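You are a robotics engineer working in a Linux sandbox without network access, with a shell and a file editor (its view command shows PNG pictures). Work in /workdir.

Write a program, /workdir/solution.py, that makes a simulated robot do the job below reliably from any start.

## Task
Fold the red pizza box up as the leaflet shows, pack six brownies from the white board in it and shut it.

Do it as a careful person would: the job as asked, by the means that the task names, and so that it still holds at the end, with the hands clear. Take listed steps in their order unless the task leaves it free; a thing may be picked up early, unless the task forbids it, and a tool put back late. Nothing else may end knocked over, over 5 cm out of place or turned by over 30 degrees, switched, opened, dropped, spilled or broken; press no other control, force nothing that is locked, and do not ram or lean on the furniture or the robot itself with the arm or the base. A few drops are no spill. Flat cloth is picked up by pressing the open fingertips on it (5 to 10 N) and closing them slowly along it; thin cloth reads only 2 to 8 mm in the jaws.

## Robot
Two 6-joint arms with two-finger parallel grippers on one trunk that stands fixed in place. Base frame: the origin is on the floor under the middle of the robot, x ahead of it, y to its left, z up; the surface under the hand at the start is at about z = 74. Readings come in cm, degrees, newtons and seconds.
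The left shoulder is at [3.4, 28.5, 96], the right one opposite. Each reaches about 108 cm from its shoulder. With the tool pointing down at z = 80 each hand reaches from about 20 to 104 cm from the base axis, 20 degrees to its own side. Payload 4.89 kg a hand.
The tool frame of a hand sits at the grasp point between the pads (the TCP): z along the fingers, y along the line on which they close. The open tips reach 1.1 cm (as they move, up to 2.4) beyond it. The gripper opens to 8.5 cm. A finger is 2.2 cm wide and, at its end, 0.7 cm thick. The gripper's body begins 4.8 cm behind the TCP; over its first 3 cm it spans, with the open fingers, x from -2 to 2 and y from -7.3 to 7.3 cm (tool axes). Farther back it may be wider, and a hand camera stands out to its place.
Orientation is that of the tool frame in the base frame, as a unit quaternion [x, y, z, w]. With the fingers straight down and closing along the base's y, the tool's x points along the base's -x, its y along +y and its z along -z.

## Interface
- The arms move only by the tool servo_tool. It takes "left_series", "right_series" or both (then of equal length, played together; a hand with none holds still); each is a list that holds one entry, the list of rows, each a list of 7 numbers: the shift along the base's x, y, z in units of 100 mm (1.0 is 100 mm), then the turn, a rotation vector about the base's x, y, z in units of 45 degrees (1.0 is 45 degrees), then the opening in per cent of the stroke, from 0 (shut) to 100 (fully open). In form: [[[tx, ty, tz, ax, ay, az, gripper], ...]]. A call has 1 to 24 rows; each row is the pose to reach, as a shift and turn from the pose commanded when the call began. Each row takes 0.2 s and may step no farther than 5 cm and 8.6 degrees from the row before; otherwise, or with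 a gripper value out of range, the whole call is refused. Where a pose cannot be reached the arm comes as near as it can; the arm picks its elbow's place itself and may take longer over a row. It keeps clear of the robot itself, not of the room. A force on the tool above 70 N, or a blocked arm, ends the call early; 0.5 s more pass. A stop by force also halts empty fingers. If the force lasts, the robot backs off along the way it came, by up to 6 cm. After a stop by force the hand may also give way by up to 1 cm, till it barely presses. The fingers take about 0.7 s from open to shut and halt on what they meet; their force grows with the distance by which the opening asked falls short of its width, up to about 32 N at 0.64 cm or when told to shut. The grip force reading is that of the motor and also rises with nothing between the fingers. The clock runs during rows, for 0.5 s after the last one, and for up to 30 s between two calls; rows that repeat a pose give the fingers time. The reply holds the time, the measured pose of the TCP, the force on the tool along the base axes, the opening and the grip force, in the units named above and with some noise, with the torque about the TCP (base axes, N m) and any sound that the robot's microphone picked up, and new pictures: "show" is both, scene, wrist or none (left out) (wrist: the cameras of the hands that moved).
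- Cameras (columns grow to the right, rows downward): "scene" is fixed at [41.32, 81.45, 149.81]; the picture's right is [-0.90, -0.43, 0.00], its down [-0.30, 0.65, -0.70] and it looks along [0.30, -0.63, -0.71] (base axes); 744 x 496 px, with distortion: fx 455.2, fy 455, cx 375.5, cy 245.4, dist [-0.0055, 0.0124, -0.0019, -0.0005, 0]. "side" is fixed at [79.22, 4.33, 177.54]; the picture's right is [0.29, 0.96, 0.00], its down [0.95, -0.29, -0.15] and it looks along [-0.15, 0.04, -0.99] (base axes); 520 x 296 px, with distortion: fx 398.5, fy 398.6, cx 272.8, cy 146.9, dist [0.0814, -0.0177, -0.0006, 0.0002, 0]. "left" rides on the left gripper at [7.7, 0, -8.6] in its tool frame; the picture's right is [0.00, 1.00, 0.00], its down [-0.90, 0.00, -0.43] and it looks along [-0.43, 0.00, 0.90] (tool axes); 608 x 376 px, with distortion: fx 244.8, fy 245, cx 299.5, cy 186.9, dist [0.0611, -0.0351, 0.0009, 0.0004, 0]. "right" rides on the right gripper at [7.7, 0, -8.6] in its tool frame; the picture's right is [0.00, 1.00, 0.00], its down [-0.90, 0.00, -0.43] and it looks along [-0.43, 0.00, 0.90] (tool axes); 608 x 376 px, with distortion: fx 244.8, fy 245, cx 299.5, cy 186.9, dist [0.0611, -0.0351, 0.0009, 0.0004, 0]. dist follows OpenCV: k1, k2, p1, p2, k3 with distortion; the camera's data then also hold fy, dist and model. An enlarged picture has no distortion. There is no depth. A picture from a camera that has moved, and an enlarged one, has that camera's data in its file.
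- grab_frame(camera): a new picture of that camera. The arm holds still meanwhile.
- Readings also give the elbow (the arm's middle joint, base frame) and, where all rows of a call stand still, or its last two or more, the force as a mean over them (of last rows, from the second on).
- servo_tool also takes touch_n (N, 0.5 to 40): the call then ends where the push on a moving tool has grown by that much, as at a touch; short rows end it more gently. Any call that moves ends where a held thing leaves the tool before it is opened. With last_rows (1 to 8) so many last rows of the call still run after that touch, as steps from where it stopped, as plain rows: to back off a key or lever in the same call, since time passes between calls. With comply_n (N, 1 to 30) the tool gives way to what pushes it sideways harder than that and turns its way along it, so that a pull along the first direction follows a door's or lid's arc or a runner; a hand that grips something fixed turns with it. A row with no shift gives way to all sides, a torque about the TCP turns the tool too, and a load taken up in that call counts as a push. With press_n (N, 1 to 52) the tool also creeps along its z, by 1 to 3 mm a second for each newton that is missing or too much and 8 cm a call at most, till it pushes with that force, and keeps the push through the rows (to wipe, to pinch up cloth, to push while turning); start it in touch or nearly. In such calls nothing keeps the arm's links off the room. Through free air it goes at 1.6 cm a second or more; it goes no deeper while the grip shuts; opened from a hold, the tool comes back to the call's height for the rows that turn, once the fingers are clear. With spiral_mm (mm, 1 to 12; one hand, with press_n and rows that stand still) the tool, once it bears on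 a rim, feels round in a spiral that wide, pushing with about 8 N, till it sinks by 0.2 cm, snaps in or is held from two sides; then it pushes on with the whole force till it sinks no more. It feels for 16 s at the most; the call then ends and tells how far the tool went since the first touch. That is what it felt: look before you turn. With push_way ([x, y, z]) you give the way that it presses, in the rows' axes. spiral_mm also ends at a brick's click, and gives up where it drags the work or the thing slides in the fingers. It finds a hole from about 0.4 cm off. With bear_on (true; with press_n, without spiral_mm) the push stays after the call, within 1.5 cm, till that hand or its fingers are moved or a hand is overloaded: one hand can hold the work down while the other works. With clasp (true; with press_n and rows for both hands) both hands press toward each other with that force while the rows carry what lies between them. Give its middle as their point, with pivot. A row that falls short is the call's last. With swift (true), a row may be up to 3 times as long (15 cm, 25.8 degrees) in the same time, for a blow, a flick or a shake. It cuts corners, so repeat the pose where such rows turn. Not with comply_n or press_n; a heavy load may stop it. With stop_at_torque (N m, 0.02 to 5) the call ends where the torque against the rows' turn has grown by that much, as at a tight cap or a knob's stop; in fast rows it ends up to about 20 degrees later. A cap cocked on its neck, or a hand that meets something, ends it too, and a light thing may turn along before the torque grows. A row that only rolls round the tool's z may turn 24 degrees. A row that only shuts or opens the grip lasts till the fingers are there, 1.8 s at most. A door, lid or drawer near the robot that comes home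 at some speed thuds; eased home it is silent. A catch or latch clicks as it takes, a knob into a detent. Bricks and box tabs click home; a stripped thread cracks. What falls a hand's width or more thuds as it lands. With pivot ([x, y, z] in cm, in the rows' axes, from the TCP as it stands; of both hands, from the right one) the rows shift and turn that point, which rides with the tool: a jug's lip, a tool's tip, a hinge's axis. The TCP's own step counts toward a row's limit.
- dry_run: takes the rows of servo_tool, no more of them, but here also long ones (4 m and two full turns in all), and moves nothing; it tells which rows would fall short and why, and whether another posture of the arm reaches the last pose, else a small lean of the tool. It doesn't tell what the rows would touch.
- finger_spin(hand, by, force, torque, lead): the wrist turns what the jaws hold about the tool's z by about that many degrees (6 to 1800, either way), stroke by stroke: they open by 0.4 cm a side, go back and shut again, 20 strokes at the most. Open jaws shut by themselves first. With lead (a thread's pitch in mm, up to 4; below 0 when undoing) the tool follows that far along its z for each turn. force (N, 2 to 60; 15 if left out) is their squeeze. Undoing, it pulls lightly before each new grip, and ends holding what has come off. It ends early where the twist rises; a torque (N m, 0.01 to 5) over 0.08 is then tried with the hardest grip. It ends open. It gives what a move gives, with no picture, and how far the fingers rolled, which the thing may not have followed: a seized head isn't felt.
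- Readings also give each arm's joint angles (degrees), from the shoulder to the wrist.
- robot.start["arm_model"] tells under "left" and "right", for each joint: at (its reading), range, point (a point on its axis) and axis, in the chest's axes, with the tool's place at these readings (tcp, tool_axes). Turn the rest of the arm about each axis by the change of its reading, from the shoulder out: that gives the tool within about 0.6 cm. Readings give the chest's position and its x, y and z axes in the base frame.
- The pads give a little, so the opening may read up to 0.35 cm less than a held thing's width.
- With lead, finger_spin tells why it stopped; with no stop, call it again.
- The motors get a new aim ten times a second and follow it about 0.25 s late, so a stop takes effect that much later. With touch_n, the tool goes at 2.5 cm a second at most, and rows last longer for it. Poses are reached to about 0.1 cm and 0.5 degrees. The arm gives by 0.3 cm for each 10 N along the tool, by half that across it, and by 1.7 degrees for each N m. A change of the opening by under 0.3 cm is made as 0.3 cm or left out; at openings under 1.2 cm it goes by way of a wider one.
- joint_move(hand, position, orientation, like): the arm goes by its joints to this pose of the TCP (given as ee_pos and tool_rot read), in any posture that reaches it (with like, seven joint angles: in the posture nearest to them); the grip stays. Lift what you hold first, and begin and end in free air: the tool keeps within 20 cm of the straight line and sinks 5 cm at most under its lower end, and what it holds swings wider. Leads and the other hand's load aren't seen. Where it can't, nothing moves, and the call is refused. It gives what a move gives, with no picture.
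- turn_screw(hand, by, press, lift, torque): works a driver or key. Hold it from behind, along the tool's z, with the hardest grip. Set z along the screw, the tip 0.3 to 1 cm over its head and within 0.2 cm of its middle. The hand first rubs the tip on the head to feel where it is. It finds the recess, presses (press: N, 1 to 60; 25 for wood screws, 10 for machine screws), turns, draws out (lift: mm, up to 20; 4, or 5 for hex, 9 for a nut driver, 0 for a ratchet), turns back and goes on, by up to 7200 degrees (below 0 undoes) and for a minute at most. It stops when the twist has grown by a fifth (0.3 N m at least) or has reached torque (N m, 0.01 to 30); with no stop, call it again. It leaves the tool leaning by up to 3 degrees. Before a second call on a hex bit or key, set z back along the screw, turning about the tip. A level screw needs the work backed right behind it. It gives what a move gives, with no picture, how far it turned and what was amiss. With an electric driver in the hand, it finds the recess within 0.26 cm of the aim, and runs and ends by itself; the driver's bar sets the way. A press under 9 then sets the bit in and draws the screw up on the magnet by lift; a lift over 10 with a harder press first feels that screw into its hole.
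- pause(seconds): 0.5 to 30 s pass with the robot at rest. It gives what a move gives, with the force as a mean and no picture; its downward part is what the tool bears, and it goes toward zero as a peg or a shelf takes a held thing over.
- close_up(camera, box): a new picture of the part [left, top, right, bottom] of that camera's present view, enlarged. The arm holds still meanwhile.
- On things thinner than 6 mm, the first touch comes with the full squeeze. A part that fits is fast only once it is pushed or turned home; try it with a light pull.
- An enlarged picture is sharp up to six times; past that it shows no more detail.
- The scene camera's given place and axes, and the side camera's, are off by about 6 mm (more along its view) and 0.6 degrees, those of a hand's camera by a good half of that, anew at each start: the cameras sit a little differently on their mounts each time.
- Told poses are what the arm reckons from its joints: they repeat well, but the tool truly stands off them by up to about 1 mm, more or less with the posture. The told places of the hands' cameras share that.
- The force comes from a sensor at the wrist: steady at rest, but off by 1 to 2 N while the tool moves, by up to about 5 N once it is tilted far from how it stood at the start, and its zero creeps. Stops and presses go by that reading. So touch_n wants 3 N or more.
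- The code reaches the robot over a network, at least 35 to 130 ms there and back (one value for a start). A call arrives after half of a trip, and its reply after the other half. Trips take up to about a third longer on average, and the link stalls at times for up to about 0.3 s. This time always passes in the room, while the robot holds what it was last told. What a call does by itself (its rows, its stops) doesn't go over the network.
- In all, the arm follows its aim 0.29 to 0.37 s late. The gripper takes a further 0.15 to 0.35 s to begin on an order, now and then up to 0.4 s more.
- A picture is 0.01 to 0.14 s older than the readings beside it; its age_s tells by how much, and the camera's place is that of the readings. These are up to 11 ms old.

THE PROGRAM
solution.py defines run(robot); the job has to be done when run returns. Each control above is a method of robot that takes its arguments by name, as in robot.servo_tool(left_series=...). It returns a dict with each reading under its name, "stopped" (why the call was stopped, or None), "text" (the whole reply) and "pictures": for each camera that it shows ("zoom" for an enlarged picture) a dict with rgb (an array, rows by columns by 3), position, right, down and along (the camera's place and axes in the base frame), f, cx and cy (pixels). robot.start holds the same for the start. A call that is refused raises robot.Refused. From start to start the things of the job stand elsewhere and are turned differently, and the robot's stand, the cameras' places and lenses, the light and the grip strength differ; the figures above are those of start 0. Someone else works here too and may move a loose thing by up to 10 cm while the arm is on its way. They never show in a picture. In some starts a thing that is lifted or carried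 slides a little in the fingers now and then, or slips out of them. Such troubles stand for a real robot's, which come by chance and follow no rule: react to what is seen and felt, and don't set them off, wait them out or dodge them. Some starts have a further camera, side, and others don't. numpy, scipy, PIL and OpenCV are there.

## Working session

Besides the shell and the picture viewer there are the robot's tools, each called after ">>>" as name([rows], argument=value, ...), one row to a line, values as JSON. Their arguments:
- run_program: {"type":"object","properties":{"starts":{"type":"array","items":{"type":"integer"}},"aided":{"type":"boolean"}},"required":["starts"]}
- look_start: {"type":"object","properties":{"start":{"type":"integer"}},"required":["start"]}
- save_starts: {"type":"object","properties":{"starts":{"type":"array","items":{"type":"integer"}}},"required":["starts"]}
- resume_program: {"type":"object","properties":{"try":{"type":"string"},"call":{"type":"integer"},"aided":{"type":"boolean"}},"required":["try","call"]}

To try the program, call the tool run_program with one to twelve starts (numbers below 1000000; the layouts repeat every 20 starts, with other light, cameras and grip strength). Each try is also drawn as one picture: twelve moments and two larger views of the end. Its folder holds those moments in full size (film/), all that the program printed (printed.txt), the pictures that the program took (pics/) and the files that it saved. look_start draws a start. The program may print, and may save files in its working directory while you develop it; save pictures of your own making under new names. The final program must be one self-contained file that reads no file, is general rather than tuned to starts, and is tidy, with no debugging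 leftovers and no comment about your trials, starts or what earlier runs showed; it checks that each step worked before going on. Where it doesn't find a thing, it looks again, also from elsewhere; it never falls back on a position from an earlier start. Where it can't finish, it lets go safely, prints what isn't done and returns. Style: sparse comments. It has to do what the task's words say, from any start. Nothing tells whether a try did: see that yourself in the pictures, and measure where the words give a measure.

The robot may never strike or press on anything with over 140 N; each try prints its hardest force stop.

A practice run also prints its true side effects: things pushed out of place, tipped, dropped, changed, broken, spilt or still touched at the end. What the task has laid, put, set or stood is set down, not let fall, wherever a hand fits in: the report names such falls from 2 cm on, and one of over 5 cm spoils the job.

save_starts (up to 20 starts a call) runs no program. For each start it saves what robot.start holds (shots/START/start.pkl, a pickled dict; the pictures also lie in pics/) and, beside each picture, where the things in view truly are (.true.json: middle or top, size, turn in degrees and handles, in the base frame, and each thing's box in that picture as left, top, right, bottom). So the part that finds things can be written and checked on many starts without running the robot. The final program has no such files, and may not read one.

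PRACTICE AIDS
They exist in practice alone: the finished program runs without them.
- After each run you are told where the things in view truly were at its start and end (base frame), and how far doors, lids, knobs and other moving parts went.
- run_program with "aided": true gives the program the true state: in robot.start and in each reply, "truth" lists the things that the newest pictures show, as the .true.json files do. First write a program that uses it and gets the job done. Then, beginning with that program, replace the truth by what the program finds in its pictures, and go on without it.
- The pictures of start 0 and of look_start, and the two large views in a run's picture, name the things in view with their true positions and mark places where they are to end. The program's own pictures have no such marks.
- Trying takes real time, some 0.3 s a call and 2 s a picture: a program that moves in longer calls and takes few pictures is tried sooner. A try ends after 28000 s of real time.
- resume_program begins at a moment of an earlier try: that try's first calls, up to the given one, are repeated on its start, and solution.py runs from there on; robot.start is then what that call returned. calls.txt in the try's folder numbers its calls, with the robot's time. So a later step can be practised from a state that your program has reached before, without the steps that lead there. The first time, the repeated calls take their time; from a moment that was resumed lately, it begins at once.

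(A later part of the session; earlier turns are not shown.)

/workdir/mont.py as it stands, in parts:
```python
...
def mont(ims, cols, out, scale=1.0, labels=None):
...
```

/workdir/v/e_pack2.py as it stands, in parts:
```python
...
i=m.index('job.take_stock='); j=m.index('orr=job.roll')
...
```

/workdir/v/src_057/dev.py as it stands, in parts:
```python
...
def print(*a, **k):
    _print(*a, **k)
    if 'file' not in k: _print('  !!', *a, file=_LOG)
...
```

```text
truly, at the start (base frame, cm): red pizza box middle [50.7, 15.6, 74.1], turned -11.0 degrees; brownie middle [56.4, -17.0, 76.2], turned 83.0 degrees; red pizza box inside top [50.8, 15.8, 74.3], turned -11.0 degrees; brownie middle [64.3, -18.3, 76.2], turned 84.0 degrees; brownie middle [47.2, -23.5, 76.2], turned 76.0 degrees; brownie middle [48.6, -15.7, 76.2], turned 79.0 degrees; brownie middle [63.0, -26.2, 76.2], turned 77.0 degrees; brownie middle [55.1, -24.9, 76.2], turned 86.0 degrees; skinning box left clip middle [62.3, -42.5, 74.6], turned to 0.0 degrees (shut 0.0, open 90.0); skinning box lid middle [52.0, -42.5, 75.7], turned -180.0 degrees; skinning box back clip middle [52.0, -49.8, 74.6], turned to 0.0 degrees (shut 0.0, open 90.0); leaflet middle [80.3, 14.8, 87.3], turned -88.0 degrees; skinning box front clip middle [52.0, -35.1, 74.6], turned to 0.0 degrees (shut 0.0, open 90.0); skinning box middle [61.0, -64.0, 77.5], turned -90.0 degrees; red pizza box right side middle [62.6, 13.3, 74.1], turned to 0.0 degrees (shut 90.0, open 0.0); leaflet middle [82.4, -67.0, 87.3], turned -90.0 degrees
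truly, at the end (base frame, cm): red pizza box middle [48.0, 3.5, 74.1], turned -1.0 degrees; brownie middle [53.6, 7.6, 75.5], turned 89.0 degrees; red pizza box inside top [48.1, 3.7, 74.3], turned -1.0 degrees; brownie middle [42.7, 7.8, 75.5], turned 89.0 degrees; brownie middle [48.2, 7.8, 75.5], turned 90.0 degrees; brownie middle [53.5, 0.7, 75.5], turned 89.0 degrees; brownie middle [42.7, 0.8, 75.5], turned 90.0 degrees; brownie middle [48.0, 0.7, 75.5], turned 90.0 degrees; red pizza box lid middle [48.1, 4.0, 78.6], turned to 91.7 degrees (shut 90.0, open 0.0); red pizza box back wall middle [48.2, 13.6, 76.6], turned to 90.5 degrees (shut 90.0, open 0.0); red pizza box left back ear middle [41.2, 13.4, 76.6], turned to 90.3 degrees (shut 90.0, open 0.0); red pizza box left front ear middle [41.1, -6.2, 76.6], turned to 89.6 degrees (shut 90.0, open 0.0); red pizza box wall top middle [47.9, -6.3, 78.9], turned to 92.4 degrees (shut 90.0, open 0.0); red pizza box right back ear middle [55.2, 13.2, 76.6], turned to 90.4 degrees (shut 90.0, open 0.0); red pizza box left lid wing middle [38.8, 3.9, 76.7], turned to 87.8 degrees (shut 90.0, open 0.0); red pizza box left side middle [38.4, 3.7, 76.6], turned to 89.4 degrees (shut 90.0, open 0.0)
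truly, parts that move: skinning box left clip turns from 0 (shut) to 90 (open) degrees: 0 at the start, 0 to 0 on the way, 0 at the end; skinning box back clip turns from 0 (shut) to 90 (open) degrees: 0 at the start, 0 to 0 on the way, 0 at the end; skinning box front clip turns from 0 (shut) to 90 (open) degrees: 0 at the start, 0 to 0 on the way, 0 at the end; red pizza box right side turns from 90 (shut) to 0 (open) degrees: 0 at the start, 0 to 131 on the way, 89.4 at the end; red pizza box right front ear turns from 90 (shut) to 0 (open) degrees: -0 at the start, -0 to 136.1 on the way, 89.6 at the end; red pizza box right back ear turns from 90 (shut) to 0 (open) degrees: 0 at the start, 0 to 158.7 on the way, 90.4 at the end; red pizza box left back ear turns from 90 (shut) to 0 (open) degrees: 0 at the start, 0 to 158.7 on the way, 90.3 at the end; red pizza box back wall turns from 90 (shut) to 0 (open) degrees: -0 at the start, -0.2 to 90.5 on the way, 90.5 at the end
The box is folded, packed with six brownies and shut.

start 150: the program ran to its end; ended at 575 s after 348 calls; force stops 0; side effects: none; picture: runs/057_start150/film.png
truly, at the start (base frame, cm): red pizza box middle [58.5, 24.1, 74.1], turned -9.0 degrees; brownie middle [67.9, -17.6, 76.2], turned 85.0 degrees; red pizza box inside top [58.5, 24.3, 74.3], turned -9.0 degrees; brownie middle [59.9, -17.4, 76.2], turned 94.0 degrees; brownie middle [60.1, -9.4, 76.2], turned 91.0 degrees; brownie middle [52.1, -9.3, 76.2], turned 87.0 degrees; brownie middle [51.9, -17.3, 76.2], turned 84.0 degrees; brownie middle [68.1, -9.6, 76.2], turned 92.0 degrees; red pizza box right side middle [70.4, 22.3, 74.1], turned to 0.0 degrees (shut 90.0, open 0.0); leaflet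 middle [85.2, 18.0, 87.3], turned -94.0 degrees; skinning box front clip middle [57.0, -30.1, 74.6], turned to 0.0 degrees (shut 0.0, open 90.0); skinning box left clip middle [67.3, -37.5, 74.6], turned to 0.0 degrees (shut 0.0, open 90.0); red pizza box back wall middle [60.4, 36.6, 74.1], turned to -0.0 degrees (shut 90.0, open 0.0); red pizza box right back ear middle [72.3, 34.7, 74.1], turned to 0.0 degrees (shut 90.0, open 0.0); white board middle [60.0, -13.4, 74.5], turned -91.0 degrees; red pizza box front wall middle [56.6, 11.7, 74.1], turned to -0.0 degrees (shut 90.0, open 0.0)
truly, at the end (base frame, cm): red pizza box middle [52.4, 10.2, 74.1], turned -4.0 degrees; brownie middle [58.2, 14.1, 75.5], turned 85.0 degrees; red pizza box inside top [52.4, 10.4, 74.3], turned -4.0 degrees; brownie middle [47.6, 15.0, 75.5], turned 86.0 degrees; brownie middle [52.9, 14.6, 75.5], turned 85.0 degrees; brownie middle [57.8, 7.1, 75.5], turned 86.0 degrees; brownie middle [47.1, 8.0, 75.5], turned 85.0 degrees; brownie middle [52.4, 7.6, 75.5], turned 85.0 degrees; red pizza box lid middle [52.4, 10.7, 78.6], turned to 91.6 degrees (shut 90.0, open 0.0); red pizza box back wall middle [53.1, 20.3, 76.6], turned to 90.5 degrees (shut 90.0, open 0.0); red pizza box left back ear middle [46.1, 20.5, 76.6], turned to 90.7 degrees (shut 90.0, open 0.0); red pizza box left front ear middle [44.9, 0.9, 76.6], turned to 89.6 degrees (shut 90.0, open 0.0); red pizza box wall top middle [51.6, 0.4, 78.9], turned to 92.1 degrees (shut 90.0, open 0.0); red pizza box right back ear middle [60.1, 19.4, 76.6], turned to 91.1 degrees (shut 90.0, open 0.0); red pizza box left lid wing middle [43.1, 11.1, 76.7], turned to 87.8 degrees (shut 90.0, open 0.0); red pizza box left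 side middle [42.7, 11.0, 76.6], turned to 89.4 degrees (shut 90.0, open 0.0)
truly, parts that move: red pizza box right side turns from 90 (shut) to 0 (open) degrees: 0 at the start, 0 to 132 on the way, 89.4 at the end; skinning box front clip turns from 0 (shut) to 90 (open) degrees: 0 at the start, 0 to 0 on the way, 0 at the end; skinning box left clip turns from 0 (shut) to 90 (open) degrees: 0 at the start, 0 to 0 on the way, 0 at the end; red pizza box back wall turns from 90 (shut) to 0 (open) degrees: -0 at the start, -0.2 to 90.5 on the way, 90.5 at the end; red pizza box right back ear turns from 90 (shut) to 0 (open) degrees: 0 at the start, 0 to 160.3 on the way, 91.1 at the end; red pizza box front wall turns from 90 (shut) to 0 (open) degrees: -0 at the start, -0.1 to 92.4 on the way, 89.4 at the end; red pizza box left side turns from 90 (shut) to 0 (open) degrees: 0 at the start, 0 to 131.9 on the way, 89.4 at the end; red pizza box left back ear turns from 90 (shut) to 0 (open) degrees: 0 at the start, 0 to 159.3 on the way, 90.7 at the end
The box is folded, packed with six brownies and shut.

start 151: the program ran to its end; ended at 592 s after 365 calls; force stops 0; side effects: none; picture: runs/057_start151/film.png
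truly, at the start (base frame, cm): red pizza box middle [62.8, 26.2, 74.1], turned -5.0 degrees; brownie middle [57.7, -6.5, 76.2], turned 89.0 degrees; red pizza box inside top [62.8, 26.4, 74.3], turned -5.0 degrees; brownie middle [57.7, -14.5, 76.2], turned 86.0 degrees; brownie middle [65.7, -6.5, 76.2], turned 93.0 degrees; brownie middle [65.7, -14.5, 76.2], turned 96.0 degrees; brownie middle [73.7, -14.4, 76.2], turned 87.0 degrees; brownie middle [73.7, -6.4, 76.2], turned 94.0 degrees; red pizza box left side middle [50.8, 27.1, 74.1], turned to 0.0 degrees (shut 90.0, open 0.0); red pizza box left front ear middle [49.8, 14.4, 74.1], turned to -0.0 degrees (shut 90.0, open 0.0); red pizza box front wall middle [61.8, 13.6, 74.1], turned to -0.0 degrees (shut 90.0, open 0.0); red pizza box left back ear middle [51.8, 39.6, 74.1], turned to 0.0 degrees (shut 90.0, open 0.0); red pizza box wall top middle [61.6, 10.9, 74.1], turned to -0.0 degrees (shut 90.0, open 0.0); red pizza box back wall middle [63.8, 38.7, 74.1], turned to -0.0 degrees (shut 90.0, open 0.0); red pizza box inner wall middle [61.4, 8.2, 74.1], turned to 0.0 degrees (shut 90.0, open 0.0); skinning box lid middle [67.0, -37.5, 75.7], turned -180.0 degrees
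truly, at the end (base frame, cm): red pizza box middle [62.4, 12.7, 74.1], turned -2.0 degrees; brownie middle [68.1, 16.7, 75.5], turned 89.0 degrees; red pizza box inside top [62.4, 12.8, 74.3], turned -2.0 degrees; brownie middle [57.2, 17.0, 75.5], turned 88.0 degrees; brownie middle [62.7, 16.9, 75.5], turned 89.0 degrees; brownie middle [67.8, 9.8, 75.5], turned 88.0 degrees; brownie middle [57.1, 10.1, 75.5], turned 88.0 degrees; brownie middle [62.4, 10.0, 75.5], turned 88.0 degrees; red pizza box lid middle [62.4, 13.1, 78.6], turned to 91.6 degrees (shut 90.0, open 0.0); red pizza box back wall middle [62.7, 22.8, 76.6], turned to 90.5 degrees (shut 90.0, open 0.0); red pizza box left back ear middle [55.7, 22.6, 76.6], turned to 91.0 degrees (shut 90.0, open 0.0); red pizza box left front ear middle [55.4, 3.0, 76.6], turned to 89.6 degrees (shut 90.0, open 0.0); red pizza box wall top middle [62.1, 2.8, 78.9], turned to 92.5 degrees (shut 90.0, open 0.0); red pizza box right back ear middle [69.7, 22.2, 76.6], turned to 90.8 degrees (shut 90.0, open 0.0); white board middle [65.7, -10.5, 74.5], turned -89.0 degrees; red pizza box left lid wing middle [53.2, 13.1, 76.7], turned to 87.8 degrees (shut 90.0, open 0.0)
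truly, parts that move: red pizza box left side turns from 90 (shut) to 0 (open) degrees: 0 at the start, 0 to 131.3 on the way, 89.5 at the end; red pizza box left front ear turns from 90 (shut) to 0 (open) degrees: -0 at the start, -0.3 to 137.9 on the way, 89.6 at the end; red pizza box front wall turns from 90 (shut) to 0 (open) degrees: -0 at the start, -0 to 91.4 on the way, 89.4 at the end; red pizza box left back ear turns from 90 (shut) to 0 (open) degrees: 0 at the start, 0 to 160.1 on the way, 91 at the end; red pizza box wall top turns from 90 (shut) to 0 (open) degrees: -0 at the start, -0.7 to 94.6 on the way, 92.5 at the end; red pizza box back wall turns from 90 (shut) to 0 (open) degrees: -0 at the start, -0.7 to 90.5 on the way, 90.5 at the end; red pizza box inner wall turns from 90 (shut) to 0 (open) degrees: 0 at the start, 0 to 122.2 on the way, 86.6 at the end; skinning box front clip turns from 0 (shut) to 90 (open) degrees: 0 at the start, 0 to 0 on the way, 0 at the end
brownie: it slipped from the fingers
The box is folded, packed with six brownies and shut.
```

```bash
cd /workdir && ls runs/057_start140 runs/057_start140/film | head -40; cat mont.py
```

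```text
runs/057_start140:
calls.txt
film
film.png
pics
printed.txt
solution.py

runs/057_start140/film:
00_0s.png
01_25s.png
02_57s.png
03_82s.png
04_104s.png
05_137s.png
06_188s.png
07_237s.png
08_296s.png
09_369s.png
10_480s.png
11_589s.png
import sys, cv2, numpy as np
def mont(ims, cols, out, scale=1.0, labels=None):
    ims=[cv2.resize(i,None,fx=scale,fy=scale,interpolation=cv2.INTER_AREA if scale<1 else cv2.INTER_CUBIC) if scale!=1 else i.copy() for i in ims]
    h=max(i.shape[0] for i in ims); w=max(i.shape[1] for i in ims)
    rows=(len(ims)+cols-1)//cols
    M=np.zeros((rows*h,cols*w,3),np.uint8)
    for k,i in enumerate(ims):
        if i.ndim==2: i=cv2.cvtColor(i,cv2.COLOR_GRAY2BGR)
        if labels: cv2.putText(i,str(labels[k]),(4,16),cv2.FONT_HERSHEY_SIMPLEX,0.55,(0,0,0),3); cv2.putText(i,str(labels[k]),(4,16),cv2.FONT_HERSHEY_SIMPLEX,0.55,(0,255,255),1)
        M[(k//cols)*h:(k//cols)*h+i.shape[0],(k%cols)*w:(k%cols)*w+i.shape[1]]=i
    cv2.imwrite(out,M)
if __name__=='__main__':
    out=sys.argv[1]; cols=int(sys.argv[2]); sc=float(sys.argv[3]); fs=sys.argv[4:]
    mont([cv2.imread(f) for f in fs],cols,out,sc,[f.split('/')[-1][:-4] if 'shots' not in f else f.split('/')[1] for f in fs])
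```

View /workdir/runs/057_start151/film.png

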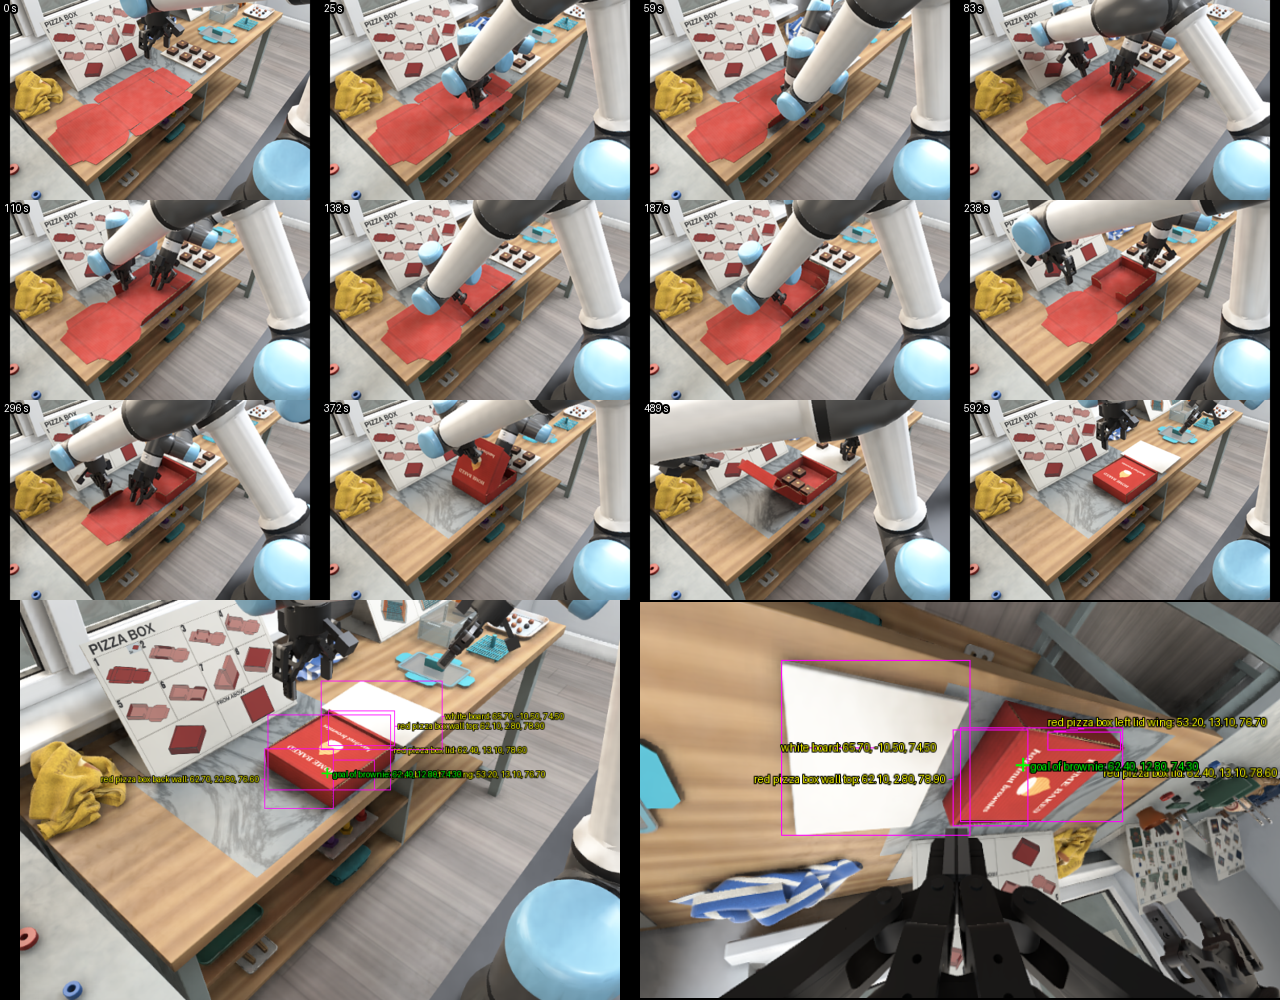

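```bash
cd /workdir && python3 - <<'E'
import glob,cv2
from mont import mont
ims=[];lab=[]
for s in range(140,152):
    f=sorted(glob.glob(f'runs/057_start{s}/film/*.png'))[-1]
    ims.append(cv2.imread(f));lab.append(s)
print([i.shape for i in ims])
mont(ims,3,'v/end057.png',0.75,lab)
E
cat runs/057_start151/printed.txt; grep -n -i -E "left the tool|thud|slid" runs/057_start1*/calls.txt | head -20; head -5 runs/057_start151/calls.txt
```

```text
[(400, 640, 3), (400, 640, 3), (400, 640, 3), (400, 640, 3), (400, 640, 3), (400, 640, 3), (400, 640, 3), (400, 640, 3), (400, 640, 3), (400, 640, 3), (400, 640, 3), (400, 640, 3)]
brownie: it slipped from the fingers
The box is folded, packed with six brownies and shut.
1 1.1 s servo_tool
2 3.0 s servo_tool
3 3.1 s grab_frame
4 3.2 s grab_frame
5 5.6 s servo_tool
```

View /workdir/v/end057.png

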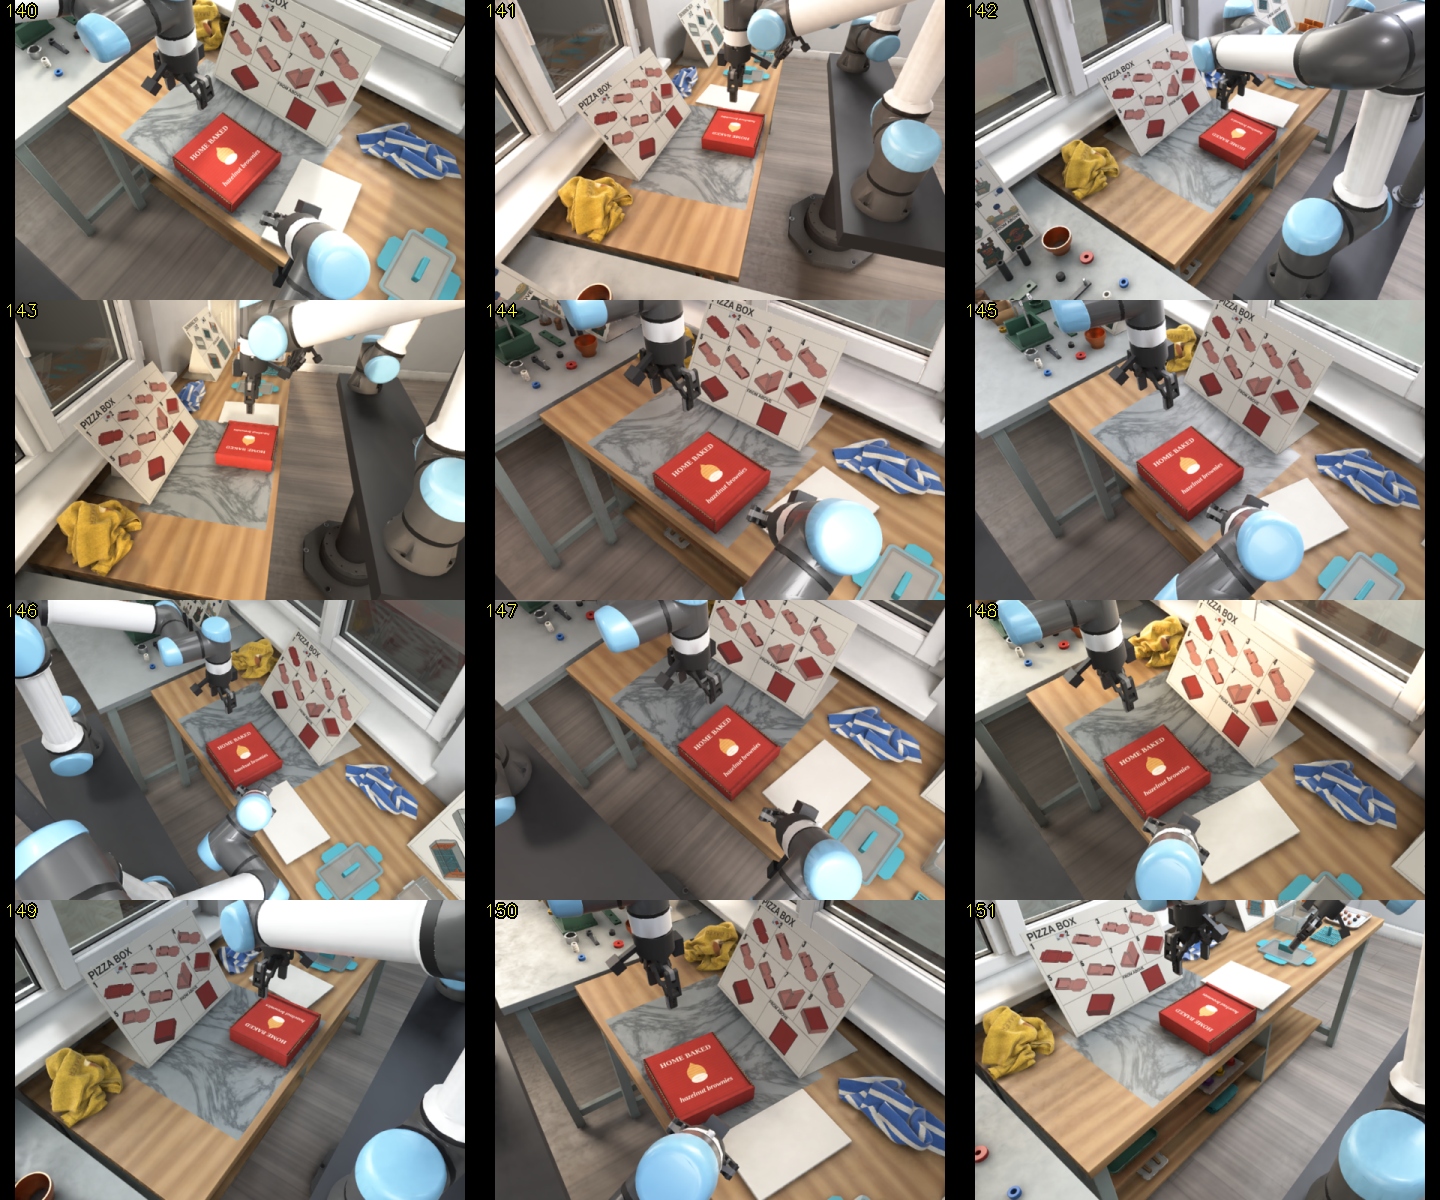

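>>> run_program(starts=[152,153,154,155,156,157,158,159,7204,31415,500018,86423])

```text
start 152: the program ran to its end; ended at 596 s after 354 calls; force stops 0; side effects: none; picture: runs/058_start152/film.png
truly, at the start (base frame, cm): red pizza box middle [58.8, 14.0, 74.1], turned -11.0 degrees; brownie middle [56.1, -23.2, 76.2], turned 79.0 degrees; red pizza box inside top [58.8, 14.2, 74.3], turned -11.0 degrees; brownie middle [64.8, -16.1, 76.2], turned 86.0 degrees; brownie middle [64.0, -24.0, 76.2], turned 89.0 degrees; brownie middle [56.9, -15.3, 76.2], turned 82.0 degrees; brownie middle [72.0, -24.8, 76.2], turned 80.0 degrees; brownie middle [72.8, -16.8, 76.2], turned 87.0 degrees; skinning box right clip middle [51.7, -42.5, 74.6], turned to 0.0 degrees (shut 0.0, open 90.0); red pizza box front wall middle [56.5, 1.6, 74.1], turned to -0.0 degrees (shut 90.0, open 0.0); skinning box lid middle [62.0, -42.5, 75.7], turned -180.0 degrees; red pizza box wall top middle [56.0, -1.1, 74.1], turned to -0.0 degrees (shut 90.0, open 0.0); skinning box front clip middle [62.0, -35.1, 74.6], turned to 0.0 degrees (shut 0.0, open 90.0); red pizza box left side middle [46.9, 16.2, 74.1], turned to 0.0 degrees (shut 90.0, open 0.0); red pizza box left front ear middle [44.6, 3.7, 74.1], turned to -0.0 degrees (shut 90.0, open 0.0); red pizza box inner wall middle [55.5, -3.7, 74.1], turned to 0.0 degrees (shut 90.0, open 0.0)
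truly, at the end (base frame, cm): red pizza box middle [57.5, 3.8, 74.1], turned -2.0 degrees; brownie middle [63.0, 7.8, 75.5], turned 88.0 degrees; red pizza box inside top [57.5, 4.0, 74.3], turned -2.0 degrees; brownie middle [52.4, 8.3, 75.5], turned 89.0 degrees; brownie middle [57.7, 8.1, 75.5], turned 89.0 degrees; brownie middle [62.9, 1.0, 75.5], turned 89.0 degrees; brownie middle [52.2, 1.3, 75.5], turned 89.0 degrees; brownie middle [57.5, 1.2, 75.5], turned 89.0 degrees; red pizza box lid middle [57.5, 4.3, 78.6], turned to 91.6 degrees (shut 90.0, open 0.0); red pizza box back wall middle [57.8, 14.0, 76.6], turned to 90.5 degrees (shut 90.0, open 0.0); red pizza box left back ear middle [50.8, 13.8, 76.6], turned to 91.7 degrees (shut 90.0, open 0.0); red pizza box left front ear middle [50.4, -5.8, 76.6], turned to 89.6 degrees (shut 90.0, open 0.0); red pizza box wall top middle [57.2, -6.0, 78.9], turned to 92.4 degrees (shut 90.0, open 0.0); red pizza box left lid wing middle [48.2, 4.3, 76.7], turned to 87.8 degrees (shut 90.0, open 0.0); red pizza box left side middle [47.8, 4.1, 76.6], turned to 89.5 degrees (shut 90.0, open 0.0); red pizza box front wall middle [57.2, -6.4, 76.6], turned to 89.4 degrees (shut 90.0, open 0.0)
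truly, parts that move: skinning box right clip turns from 0 (shut) to 90 (open) degrees: 0 at the start, 0 to 0 on the way, 0 at the end; red pizza box front wall turns from 90 (shut) to 0 (open) degrees: -0 at the start, -0 to 91.2 on the way, 89.4 at the end; red pizza box wall top turns from 90 (shut) to 0 (open) degrees: -0 at the start, -0.6 to 94.5 on the way, 92.4 at the end; skinning box front clip turns from 0 (shut) to 90 (open) degrees: 0 at the start, 0 to 0 on the way, 0 at the end; red pizza box left side turns from 90 (shut) to 0 (open) degrees: 0 at the start, 0 to 132.3 on the way, 89.5 at the end; red pizza box left front ear turns from 90 (shut) to 0 (open) degrees: -0 at the start, -0 to 135.6 on the way, 89.6 at the end; red pizza box inner wall turns from 90 (shut) to 0 (open) degrees: 0 at the start, 0 to 123.9 on the way, 86.8 at the end; red pizza box left back ear turns from 90 (shut) to 0 (open) degrees: 0 at the start, 0 to 160.8 on the way, 91.7 at the end
flap: the edge slipped off the finger
The box is folded, packed with six brownies and shut.

start 153: the program ran to its end; ended at 593 s after 359 calls; force stops 0; side effects: none; picture: runs/058_start153/film.png
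truly, at the start (base frame, cm): red pizza box middle [52.8, 15.4, 74.2], turned -17.0 degrees; brownie middle [45.3, -19.2, 76.2], turned 75.0 degrees; red pizza box inside top [52.9, 15.5, 74.3], turned -17.0 degrees; brownie middle [59.2, -30.5, 76.2], turned 73.0 degrees; brownie middle [43.6, -27.0, 76.2], turned 72.0 degrees; brownie middle [51.4, -28.7, 76.2], turned 82.0 degrees; brownie middle [53.1, -20.9, 76.2], turned 79.0 degrees; brownie middle [60.9, -22.7, 76.2], turned 80.0 degrees; skinning box front clip middle [52.0, -40.1, 74.6], turned to 0.0 degrees (shut 0.0, open 90.0); skinning box left clip middle [62.3, -47.5, 74.6], turned to 0.0 degrees (shut 0.0, open 90.0); skinning box lid middle [52.0, -47.5, 75.7], turned -180.0 degrees; white board middle [52.2, -24.8, 74.5], turned -103.0 degrees; skinning box back clip middle [52.0, -54.9, 74.6], turned to 0.0 degrees (shut 0.0, open 90.0); tea towel middle [80.5, -32.1, 76.0], its own corners [[81.9, -46.7, 74.1], [86.7, -33.0, 74.1], [75.2, -20.9, 74.1], [75.5, -31.1, 76.4]], 21% lying open; skinning box right clip middle [41.7, -47.5, 74.6], turned to 0.0 degrees (shut 0.0, open 90.0); red pizza box front wall middle [49.2, 3.3, 74.2], turned to 0.0 degrees (shut 90.0, open 0.0)
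truly, at the end (base frame, cm): red pizza box middle [48.0, 1.3, 74.1], turned -2.0 degrees; red pizza box inside top [48.0, 1.4, 74.3], turned -2.0 degrees; brownie middle [53.2, -1.6, 75.5], turned 88.0 degrees; brownie middle [47.8, -1.4, 75.5], turned 88.0 degrees; red pizza box left front ear middle [40.9, -8.4, 76.6], turned to 89.6 degrees (shut 90.0, open 0.0); red pizza box wall top middle [47.7, -8.6, 78.9], turned to 92.5 degrees (shut 90.0, open 0.0); red pizza box lid middle [48.0, 1.7, 78.6], turned to 91.6 degrees (shut 90.0, open 0.0); red pizza box back wall middle [48.3, 11.4, 76.6], turned to 90.5 degrees (shut 90.0, open 0.0); red pizza box left back ear middle [41.3, 11.3, 76.6], turned to 90.2 degrees (shut 90.0, open 0.0); red pizza box left side middle [38.3, 1.6, 76.6], turned to 89.4 degrees (shut 90.0, open 0.0); red pizza box left lid wing middle [38.7, 1.8, 76.7], turned to 87.8 degrees (shut 90.0, open 0.0); red pizza box front wall middle [47.7, -8.9, 76.6], turned to 89.4 degrees (shut 90.0, open 0.0); red pizza box inner wall middle [47.7, -8.2, 76.6], turned to 86.7 degrees (shut 90.0, open 0.0); red pizza box lid flap middle [47.7, -7.5, 76.3], turned to 100.2 degrees (shut 90.0, open 0.0); red pizza box right back ear middle [55.3, 10.8, 76.6], turned to 91.5 degrees (shut 90.0, open 0.0); red pizza box right lid wing middle [57.3, 1.2, 76.7], turned to 87.8 degrees (shut 90.0, open 0.0)
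truly, parts that move: skinning box front clip turns from 0 (shut) to 90 (open) degrees: 0 at the start, 0 to 0 on the way, 0 at the end; skinning box left clip turns from 0 (shut) to 90 (open) degrees: 0 at the start, 0 to 0 on the way, 0 at the end; skinning box back clip turns from 0 (shut) to 90 (open) degrees: 0 at the start, 0 to 0 on the way, 0 at the end; skinning box right clip turns from 0 (shut) to 90 (open) degrees: 0 at the start, 0 to 0 on the way, 0 at the end; red pizza box front wall turns from 90 (shut) to 0 (open) degrees: 0 at the start, -0.1 to 92.4 on the way, 89.4 at the end; red pizza box right front ear turns from 90 (shut) to 0 (open) degrees: -0 at the start, -0 to 136.8 on the way, 89.6 at the end; red pizza box wall top turns from 90 (shut) to 0 (open) degrees: -0 at the start, -1.9 to 94.4 on the way, 92.5 at the end; red pizza box right side turns from 90 (shut) to 0 (open) degrees: -0 at the start, -0 to 130.8 on the way, 89.5 at the end
The box is folded, packed with six brownies and shut.

start 154: the program ran to its end; ended at 590 s after 369 calls; force stops 1, the hardest at 70 N; side effects: none; picture: runs/058_start154/film.png
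truly, at the start (base frame, cm): red pizza box middle [46.1, 23.0, 74.1], turned 10.0 degrees; brownie middle [42.5, -22.5, 76.2], turned -1.0 degrees; red pizza box inside top [46.1, 23.2, 74.3], turned 10.0 degrees; brownie middle [50.5, -22.1, 76.2], turned 6.0 degrees; brownie middle [41.7, -6.5, 76.2], turned -2.0 degrees; brownie middle [50.1, -14.1, 76.2], turned 5.0 degrees; brownie middle [42.1, -14.5, 76.2], turned 8.0 degrees; brownie middle [49.7, -6.1, 76.2], turned 1.0 degrees; skinning box left clip middle [57.3, -37.5, 74.6], turned to 0.0 degrees (shut 0.0, open 90.0); skinning box front clip middle [47.0, -30.1, 74.6], turned to 0.0 degrees (shut 0.0, open 90.0); skinning box lid middle [47.0, -37.5, 75.7], turned -180.0 degrees; skinning box back clip middle [47.0, -44.8, 74.6], turned to 0.0 degrees (shut 0.0, open 90.0); leaflet middle [74.4, 18.5, 87.3], turned -90.0 degrees; skinning box right clip middle [36.7, -37.5, 74.6], turned to 0.0 degrees (shut 0.0, open 90.0); red pizza box front wall middle [48.3, 10.6, 74.1], turned to -0.0 degrees (shut 90.0, open 0.0); red pizza box right front ear middle [60.2, 12.6, 74.1], turned to -0.0 degrees (shut 90.0, open 0.0)
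truly, at the end (base frame, cm): red pizza box middle [46.7, 13.2, 74.1], turned -2.0 degrees; brownie middle [52.4, 17.3, 75.5], turned -2.0 degrees; red pizza box inside top [46.7, 13.4, 74.3], turned -2.0 degrees; brownie middle [41.7, 17.7, 75.5], turned -2.0 degrees; brownie middle [46.9, 17.5, 75.5], turned -2.0 degrees; brownie middle [52.1, 10.3, 75.5], turned -2.0 degrees; brownie middle [41.4, 10.8, 75.5], turned -2.0 degrees; brownie middle [46.8, 10.6, 75.5], turned -2.0 degrees; red pizza box lid middle [46.8, 13.7, 78.6], turned to 91.6 degrees (shut 90.0, open 0.0); white board middle [46.1, -14.3, 74.5], turned -177.0 degrees; red pizza box back wall middle [47.1, 23.4, 76.6], turned to 90.5 degrees (shut 90.0, open 0.0); red pizza box left back ear middle [40.1, 23.3, 76.6], turned to 90.5 degrees (shut 90.0, open 0.0); red pizza box left front ear middle [39.7, 3.6, 76.6], turned to 89.6 degrees (shut 90.0, open 0.0); red pizza box wall top middle [46.4, 3.4, 78.9], turned to 92.5 degrees (shut 90.0, open 0.0); red pizza box right back ear middle [54.0, 22.8, 76.6], turned to 91.1 degrees (shut 90.0, open 0.0); red pizza box left lid wing middle [37.5, 13.7, 76.7], turned to 87.8 degrees (shut 90.0, open 0.0)
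truly, parts that move: skinning box left clip turns from 0 (shut) to 90 (open) degrees: 0 at the start, 0 to 0 on the way, 0 at the end; skinning box front clip turns from 0 (shut) to 90 (open) degrees: 0 at the start, 0 to 0 on the way, 0 at the end; skinning box back clip turns from 0 (shut) to 90 (open) degrees: 0 at the start, 0 to 0 on the way, 0 at the end; skinning box right clip turns from 0 (shut) to 90 (open) degrees: 0 at the start, 0 to 0 on the way, 0 at the end; red pizza box front wall turns from 90 (shut) to 0 (open) degrees: -0 at the start, -0.1 to 91.3 on the way, 89.4 at the end; red pizza box right front ear turns from 90 (shut) to 0 (open) degrees: -0 at the start, -0 to 136.2 on the way, 89.6 at the end; red pizza box right side turns from 90 (shut) to 0 (open) degrees: 0 at the start, 0 to 130.3 on the way, 89.4 at the end; red pizza box wall top turns from 90 (shut) to 0 (open) degrees: -0 at the start, -0.4 to 94.6 on the way, 92.5 at the end
near wall: stopped in row 5 (right hand): the force on the tool passed its limit at 70 N (the readings are from after the stop); the commanded pose is now the measured one
near wall: the edge slipped off the finger
The box is folded, packed with six brownies and shut.

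start 155: the program ran to its end; ended at 570 s after 347 calls; force stops 0; side effects: none; picture: runs/058_start155/film.png
truly, at the start (base frame, cm): red pizza box middle [56.1, 23.9, 74.1], turned 14.0 degrees; brownie middle [53.0, -9.0, 76.2], turned 92.0 degrees; red pizza box inside top [56.1, 24.1, 74.3], turned 14.0 degrees; brownie middle [53.6, -17.0, 76.2], turned 89.0 degrees; brownie middle [61.6, -16.4, 76.2], turned 99.0 degrees; brownie middle [69.0, -7.8, 76.2], turned 97.0 degrees; brownie middle [61.0, -8.4, 76.2], turned 96.0 degrees; brownie middle [69.6, -15.8, 76.2], turned 90.0 degrees; red pizza box right side middle [67.8, 26.8, 74.1], turned to 0.0 degrees (shut 90.0, open 0.0); skinning box left clip middle [67.3, -37.5, 74.6], turned to 0.0 degrees (shut 0.0, open 90.0); leaflet middle [84.8, 19.8, 87.3], turned -91.0 degrees; red pizza box right front ear middle [70.9, 14.4, 74.1], turned to -0.0 degrees (shut 90.0, open 0.0); red pizza box front wall middle [59.1, 11.7, 74.1], turned to -0.0 degrees (shut 90.0, open 0.0); skinning box front clip middle [57.0, -30.1, 74.6], turned to 0.0 degrees (shut 0.0, open 90.0); tea towel middle [85.5, -22.1, 76.0], its own corners [[86.9, -36.7, 74.1], [91.7, -23.0, 74.1], [80.2, -10.9, 74.1], [80.5, -21.1, 76.4]], 21% lying open; red pizza box wall top middle [59.8, 9.0, 74.1], turned to -0.0 degrees (shut 90.0, open 0.0)
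truly, at the end (base frame, cm): red pizza box middle [52.8, 11.9, 74.1], turned -2.0 degrees; brownie middle [58.2, 16.0, 75.5], turned 89.0 degrees; red pizza box inside top [52.8, 12.0, 74.3], turned -2.0 degrees; brownie middle [47.5, 16.4, 75.5], turned 88.0 degrees; brownie middle [52.8, 16.1, 75.5], turned 89.0 degrees; brownie middle [58.1, 9.1, 75.5], turned 88.0 degrees; brownie middle [47.4, 9.4, 75.5], turned 88.0 degrees; brownie middle [52.7, 9.2, 75.5], turned 88.0 degrees; red pizza box lid middle [52.8, 12.3, 78.6], turned to 91.6 degrees (shut 90.0, open 0.0); red pizza box back wall middle [53.1, 22.0, 76.6], turned to 90.5 degrees (shut 90.0, open 0.0); red pizza box left back ear middle [46.1, 21.9, 76.6], turned to 90.5 degrees (shut 90.0, open 0.0); red pizza box left front ear middle [45.8, 2.2, 76.6], turned to 89.6 degrees (shut 90.0, open 0.0); red pizza box wall top middle [52.5, 2.0, 78.9], turned to 92.5 degrees (shut 90.0, open 0.0); red pizza box left lid wing middle [43.5, 12.3, 76.7], turned to 87.8 degrees (shut 90.0, open 0.0); red pizza box left side middle [43.1, 12.1, 76.6], turned to 89.4 degrees (shut 90.0, open 0.0); red pizza box front wall middle [52.5, 1.7, 76.6], turned to 89.4 degrees (shut 90.0, open 0.0)
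truly, parts that move: red pizza box right side turns from 90 (shut) to 0 (open) degrees: 0 at the start, 0 to 131.5 on the way, 89.4 at the end; skinning box left clip turns from 0 (shut) to 90 (open) degrees: 0 at the start, 0 to 0 on the way, 0 at the end; red pizza box right front ear turns from 90 (shut) to 0 (open) degrees: -0 at the start, -0 to 138.7 on the way, 89.6 at the end; red pizza box front wall turns from 90 (shut) to 0 (open) degrees: -0 at the start, -0 to 91.8 on the way, 89.4 at the end; skinning box front clip turns from 0 (shut) to 90 (open) degrees: 0 at the start, 0 to 0 on the way, 0 at the end; red pizza box wall top turns from 90 (shut) to 0 (open) degrees: -0 at the start, -0.9 to 94.5 on the way, 92.5 at the end; red pizza box left back ear turns from 90 (shut) to 0 (open) degrees: 0 at the start, 0 to 159 on the way, 90.5 at the end; red pizza box left side turns from 90 (shut) to 0 (open) degrees: 0 at the start, 0 to 131.4 on the way, 89.4 at the end
The box is folded, packed with six brownies and shut.

start 156: the program ran to its end; ended at 571 s after 359 calls; force stops 1, the hardest at 70 N; side effects: none; picture: runs/058_start156/film.png
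truly, at the start (base frame, cm): red pizza box middle [48.5, 17.1, 74.1], turned 7.0 degrees; brownie middle [39.7, -11.2, 76.2], turned 80.0 degrees; red pizza box inside top [48.5, 17.3, 74.3], turned 7.0 degrees; brownie middle [38.6, -19.2, 76.2], turned 77.0 degrees; brownie middle [54.4, -21.4, 76.2], turned 78.0 degrees; brownie middle [46.5, -20.3, 76.2], turned 87.0 degrees; brownie middle [47.6, -12.3, 76.2], turned 84.0 degrees; brownie middle [55.5, -13.4, 76.2], turned 85.0 degrees; leaflet middle [75.8, 20.2, 87.3], turned -91.0 degrees; red pizza box right side middle [60.5, 18.7, 74.1], turned to 0.0 degrees (shut 90.0, open 0.0); red pizza box right back ear middle [58.9, 31.1, 74.1], turned to 0.0 degrees (shut 90.0, open 0.0); skinning box front clip middle [47.0, -30.1, 74.6], turned to 0.0 degrees (shut 0.0, open 90.0); skinning box left clip middle [57.3, -37.5, 74.6], turned to 0.0 degrees (shut 0.0, open 90.0); second window handle middle [92.9, 35.6, 122.7], turned to 0.0 degrees (shut 0.0, open 90.0); skinning box lid middle [47.0, -37.5, 75.7], turned -180.0 degrees; red pizza box right front ear middle [62.1, 6.1, 74.1], turned to -0.0 degrees (shut 90.0, open 0.0)
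truly, at the end (base frame, cm): red pizza box middle [46.7, 8.9, 74.1], turned -3.0 degrees; brownie middle [52.2, 12.8, 75.5], turned 87.0 degrees; red pizza box inside top [46.7, 9.0, 74.3], turned -3.0 degrees; brownie middle [41.7, 13.4, 75.5], turned 87.0 degrees; brownie middle [47.1, 13.1, 75.5], turned 87.0 degrees; brownie middle [52.1, 6.0, 75.5], turned 87.0 degrees; brownie middle [41.4, 6.5, 75.5], turned 87.0 degrees; brownie middle [46.7, 6.2, 75.5], turned 87.0 degrees; red pizza box lid middle [46.7, 9.3, 78.6], turned to 91.6 degrees (shut 90.0, open 0.0); red pizza box back wall middle [47.2, 19.0, 76.6], turned to 90.5 degrees (shut 90.0, open 0.0); white board middle [47.1, -16.3, 74.5], turned -98.0 degrees; red pizza box left back ear middle [40.2, 19.0, 76.6], turned to 90.1 degrees (shut 90.0, open 0.0); red pizza box left front ear middle [39.4, -0.6, 76.6], turned to 89.6 degrees (shut 90.0, open 0.0); red pizza box wall top middle [46.2, -1.0, 78.9], turned to 92.5 degrees (shut 90.0, open 0.0); red pizza box right back ear middle [54.1, 18.2, 76.6], turned to 91.8 degrees (shut 90.0, open 0.0); red pizza box left lid wing middle [37.4, 9.5, 76.7], turned to 87.8 degrees (shut 90.0, open 0.0)
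truly, parts that move: red pizza box right side turns from 90 (shut) to 0 (open) degrees: 0 at the start, 0 to 130.8 on the way, 89.4 at the end; red pizza box right back ear turns from 90 (shut) to 0 (open) degrees: 0 at the start, 0 to 159.7 on the way, 91.8 at the end; skinning box front clip turns from 0 (shut) to 90 (open) degrees: 0 at the start, 0 to 0 on the way, 0 at the end; skinning box left clip turns from 0 (shut) to 90 (open) degrees: 0 at the start, 0 to 0 on the way, 0 at the end; second window handle turns from 0 (shut) to 90 (open) degrees: 0 at the start, 0 to 0 on the way, 0 at the end; red pizza box right front ear turns from 90 (shut) to 0 (open) degrees: -0 at the start, -0 to 135.2 on the way, 89.6 at the end; red pizza box back wall turns from 90 (shut) to 0 (open) degrees: -0 at the start, -0.2 to 90.5 on the way, 90.5 at the end; red pizza box left back ear turns from 90 (shut) to 0 (open) degrees: 0 at the start, 0 to 157.3 on the way, 90.1 at the end
near wall: stopped in row 9 (right hand): the force on the tool passed its limit at 70 N (the readings are from after the stop); the commanded pose is now the measured one
The box is folded, packed with six brownies and shut.

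start 157: the program ran to its end; ended at 603 s after 367 calls; force stops 1, the hardest at 70 N; side effects: none; picture: runs/058_start157/film.png
truly, at the start (base frame, cm): red pizza box middle [56.9, 21.5, 74.1], turned -10.0 degrees; brownie middle [54.7, -13.7, 76.2], turned 4.0 degrees; red pizza box inside top [57.0, 21.6, 74.3], turned -10.0 degrees; brownie middle [46.4, -6.1, 76.2], turned -3.0 degrees; brownie middle [55.0, -21.7, 76.2], turned 5.0 degrees; brownie middle [47.0, -22.1, 76.2], turned -2.0 degrees; brownie middle [46.7, -14.1, 76.2], turned 7.0 degrees; brownie middle [54.4, -5.7, 76.2], turned 0.0 degrees; skinning box left clip middle [67.3, -37.5, 74.6], turned to 0.0 degrees (shut 0.0, open 90.0); skinning box back clip middle [57.0, -44.9, 74.6], turned to 0.0 degrees (shut 0.0, open 90.0); skinning box lid middle [57.0, -37.5, 75.7], turned -180.0 degrees; skinning box front clip middle [57.0, -30.1, 74.6], turned to 0.0 degrees (shut 0.0, open 90.0); skinning box middle [66.0, -59.0, 77.5], turned -90.0 degrees; red pizza box front wall middle [54.8, 9.1, 74.1], turned to -0.0 degrees (shut 90.0, open 0.0); red pizza box wall top middle [54.3, 6.4, 74.1], turned to -0.0 degrees (shut 90.0, open 0.0); skinning box right clip middle [46.7, -37.5, 74.6], turned to 0.0 degrees (shut 0.0, open 90.0)
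truly, at the end (base frame, cm): red pizza box middle [52.1, 12.9, 74.1], turned -1.0 degrees; brownie middle [57.7, 16.9, 75.5], turned -2.0 degrees; red pizza box inside top [52.2, 13.1, 74.3], turned -1.0 degrees; brownie middle [47.0, 17.2, 75.5], turned -2.0 degrees; brownie middle [52.3, 17.1, 75.5], turned -1.0 degrees; brownie middle [57.8, 10.0, 75.5], turned -1.0 degrees; brownie middle [46.8, 10.2, 75.5], turned -1.0 degrees; brownie middle [52.1, 10.1, 75.5], turned -1.0 degrees; white board middle [50.7, -13.9, 74.5], turned -178.0 degrees; red pizza box lid middle [52.2, 13.4, 78.6], turned to 91.6 degrees (shut 90.0, open 0.0); red pizza box back wall middle [52.4, 23.1, 76.6], turned to 90.5 degrees (shut 90.0, open 0.0); red pizza box left back ear middle [45.4, 22.8, 76.6], turned to 91.4 degrees (shut 90.0, open 0.0); red pizza box left front ear middle [45.2, 3.3, 76.6], turned to 89.6 degrees (shut 90.0, open 0.0); red pizza box wall top middle [51.9, 3.1, 78.9], turned to 92.5 degrees (shut 90.0, open 0.0); red pizza box right back ear middle [59.4, 22.6, 76.6], turned to 90.5 degrees (shut 90.0, open 0.0); red pizza box left lid wing middle [42.9, 13.4, 76.7], turned to 87.8 degrees (shut 90.0, open 0.0)
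truly, parts that move: skinning box left clip turns from 0 (shut) to 90 (open) degrees: 0 at the start, 0 to 0 on the way, 0 at the end; skinning box back clip turns from 0 (shut) to 90 (open) degrees: 0 at the start, 0 to 0 on the way, 0 at the end; skinning box front clip turns from 0 (shut) to 90 (open) degrees: 0 at the start, 0 to 0 on the way, 0 at the end; red pizza box front wall turns from 90 (shut) to 0 (open) degrees: -0 at the start, -0 to 91.3 on the way, 89.4 at the end; red pizza box wall top turns from 90 (shut) to 0 (open) degrees: -0 at the start, -1.9 to 94.6 on the way, 92.5 at the end; skinning box right clip turns from 0 (shut) to 90 (open) degrees: 0 at the start, 0 to 0 on the way, 0 at the end; red pizza box right front ear turns from 90 (shut) to 0 (open) degrees: -0 at the start, -0.1 to 135.8 on the way, 89.6 at the end; red pizza box inner wall turns from 90 (shut) to 0 (open) degrees: 0 at the start, 0 to 122.3 on the way, 86.6 at the end
near wall: stopped in row 10 (right hand): the force on the tool passed its limit at 70 N (the readings are from after the stop); the commanded pose is now the measured one
brownie: no room for the fingers
The box is folded, packed with six brownies and shut.

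start 158: the program ran to its end; ended at 586 s after 364 calls; force stops 1, the hardest at 72 N; side effects: none; picture: runs/058_start158/film.png
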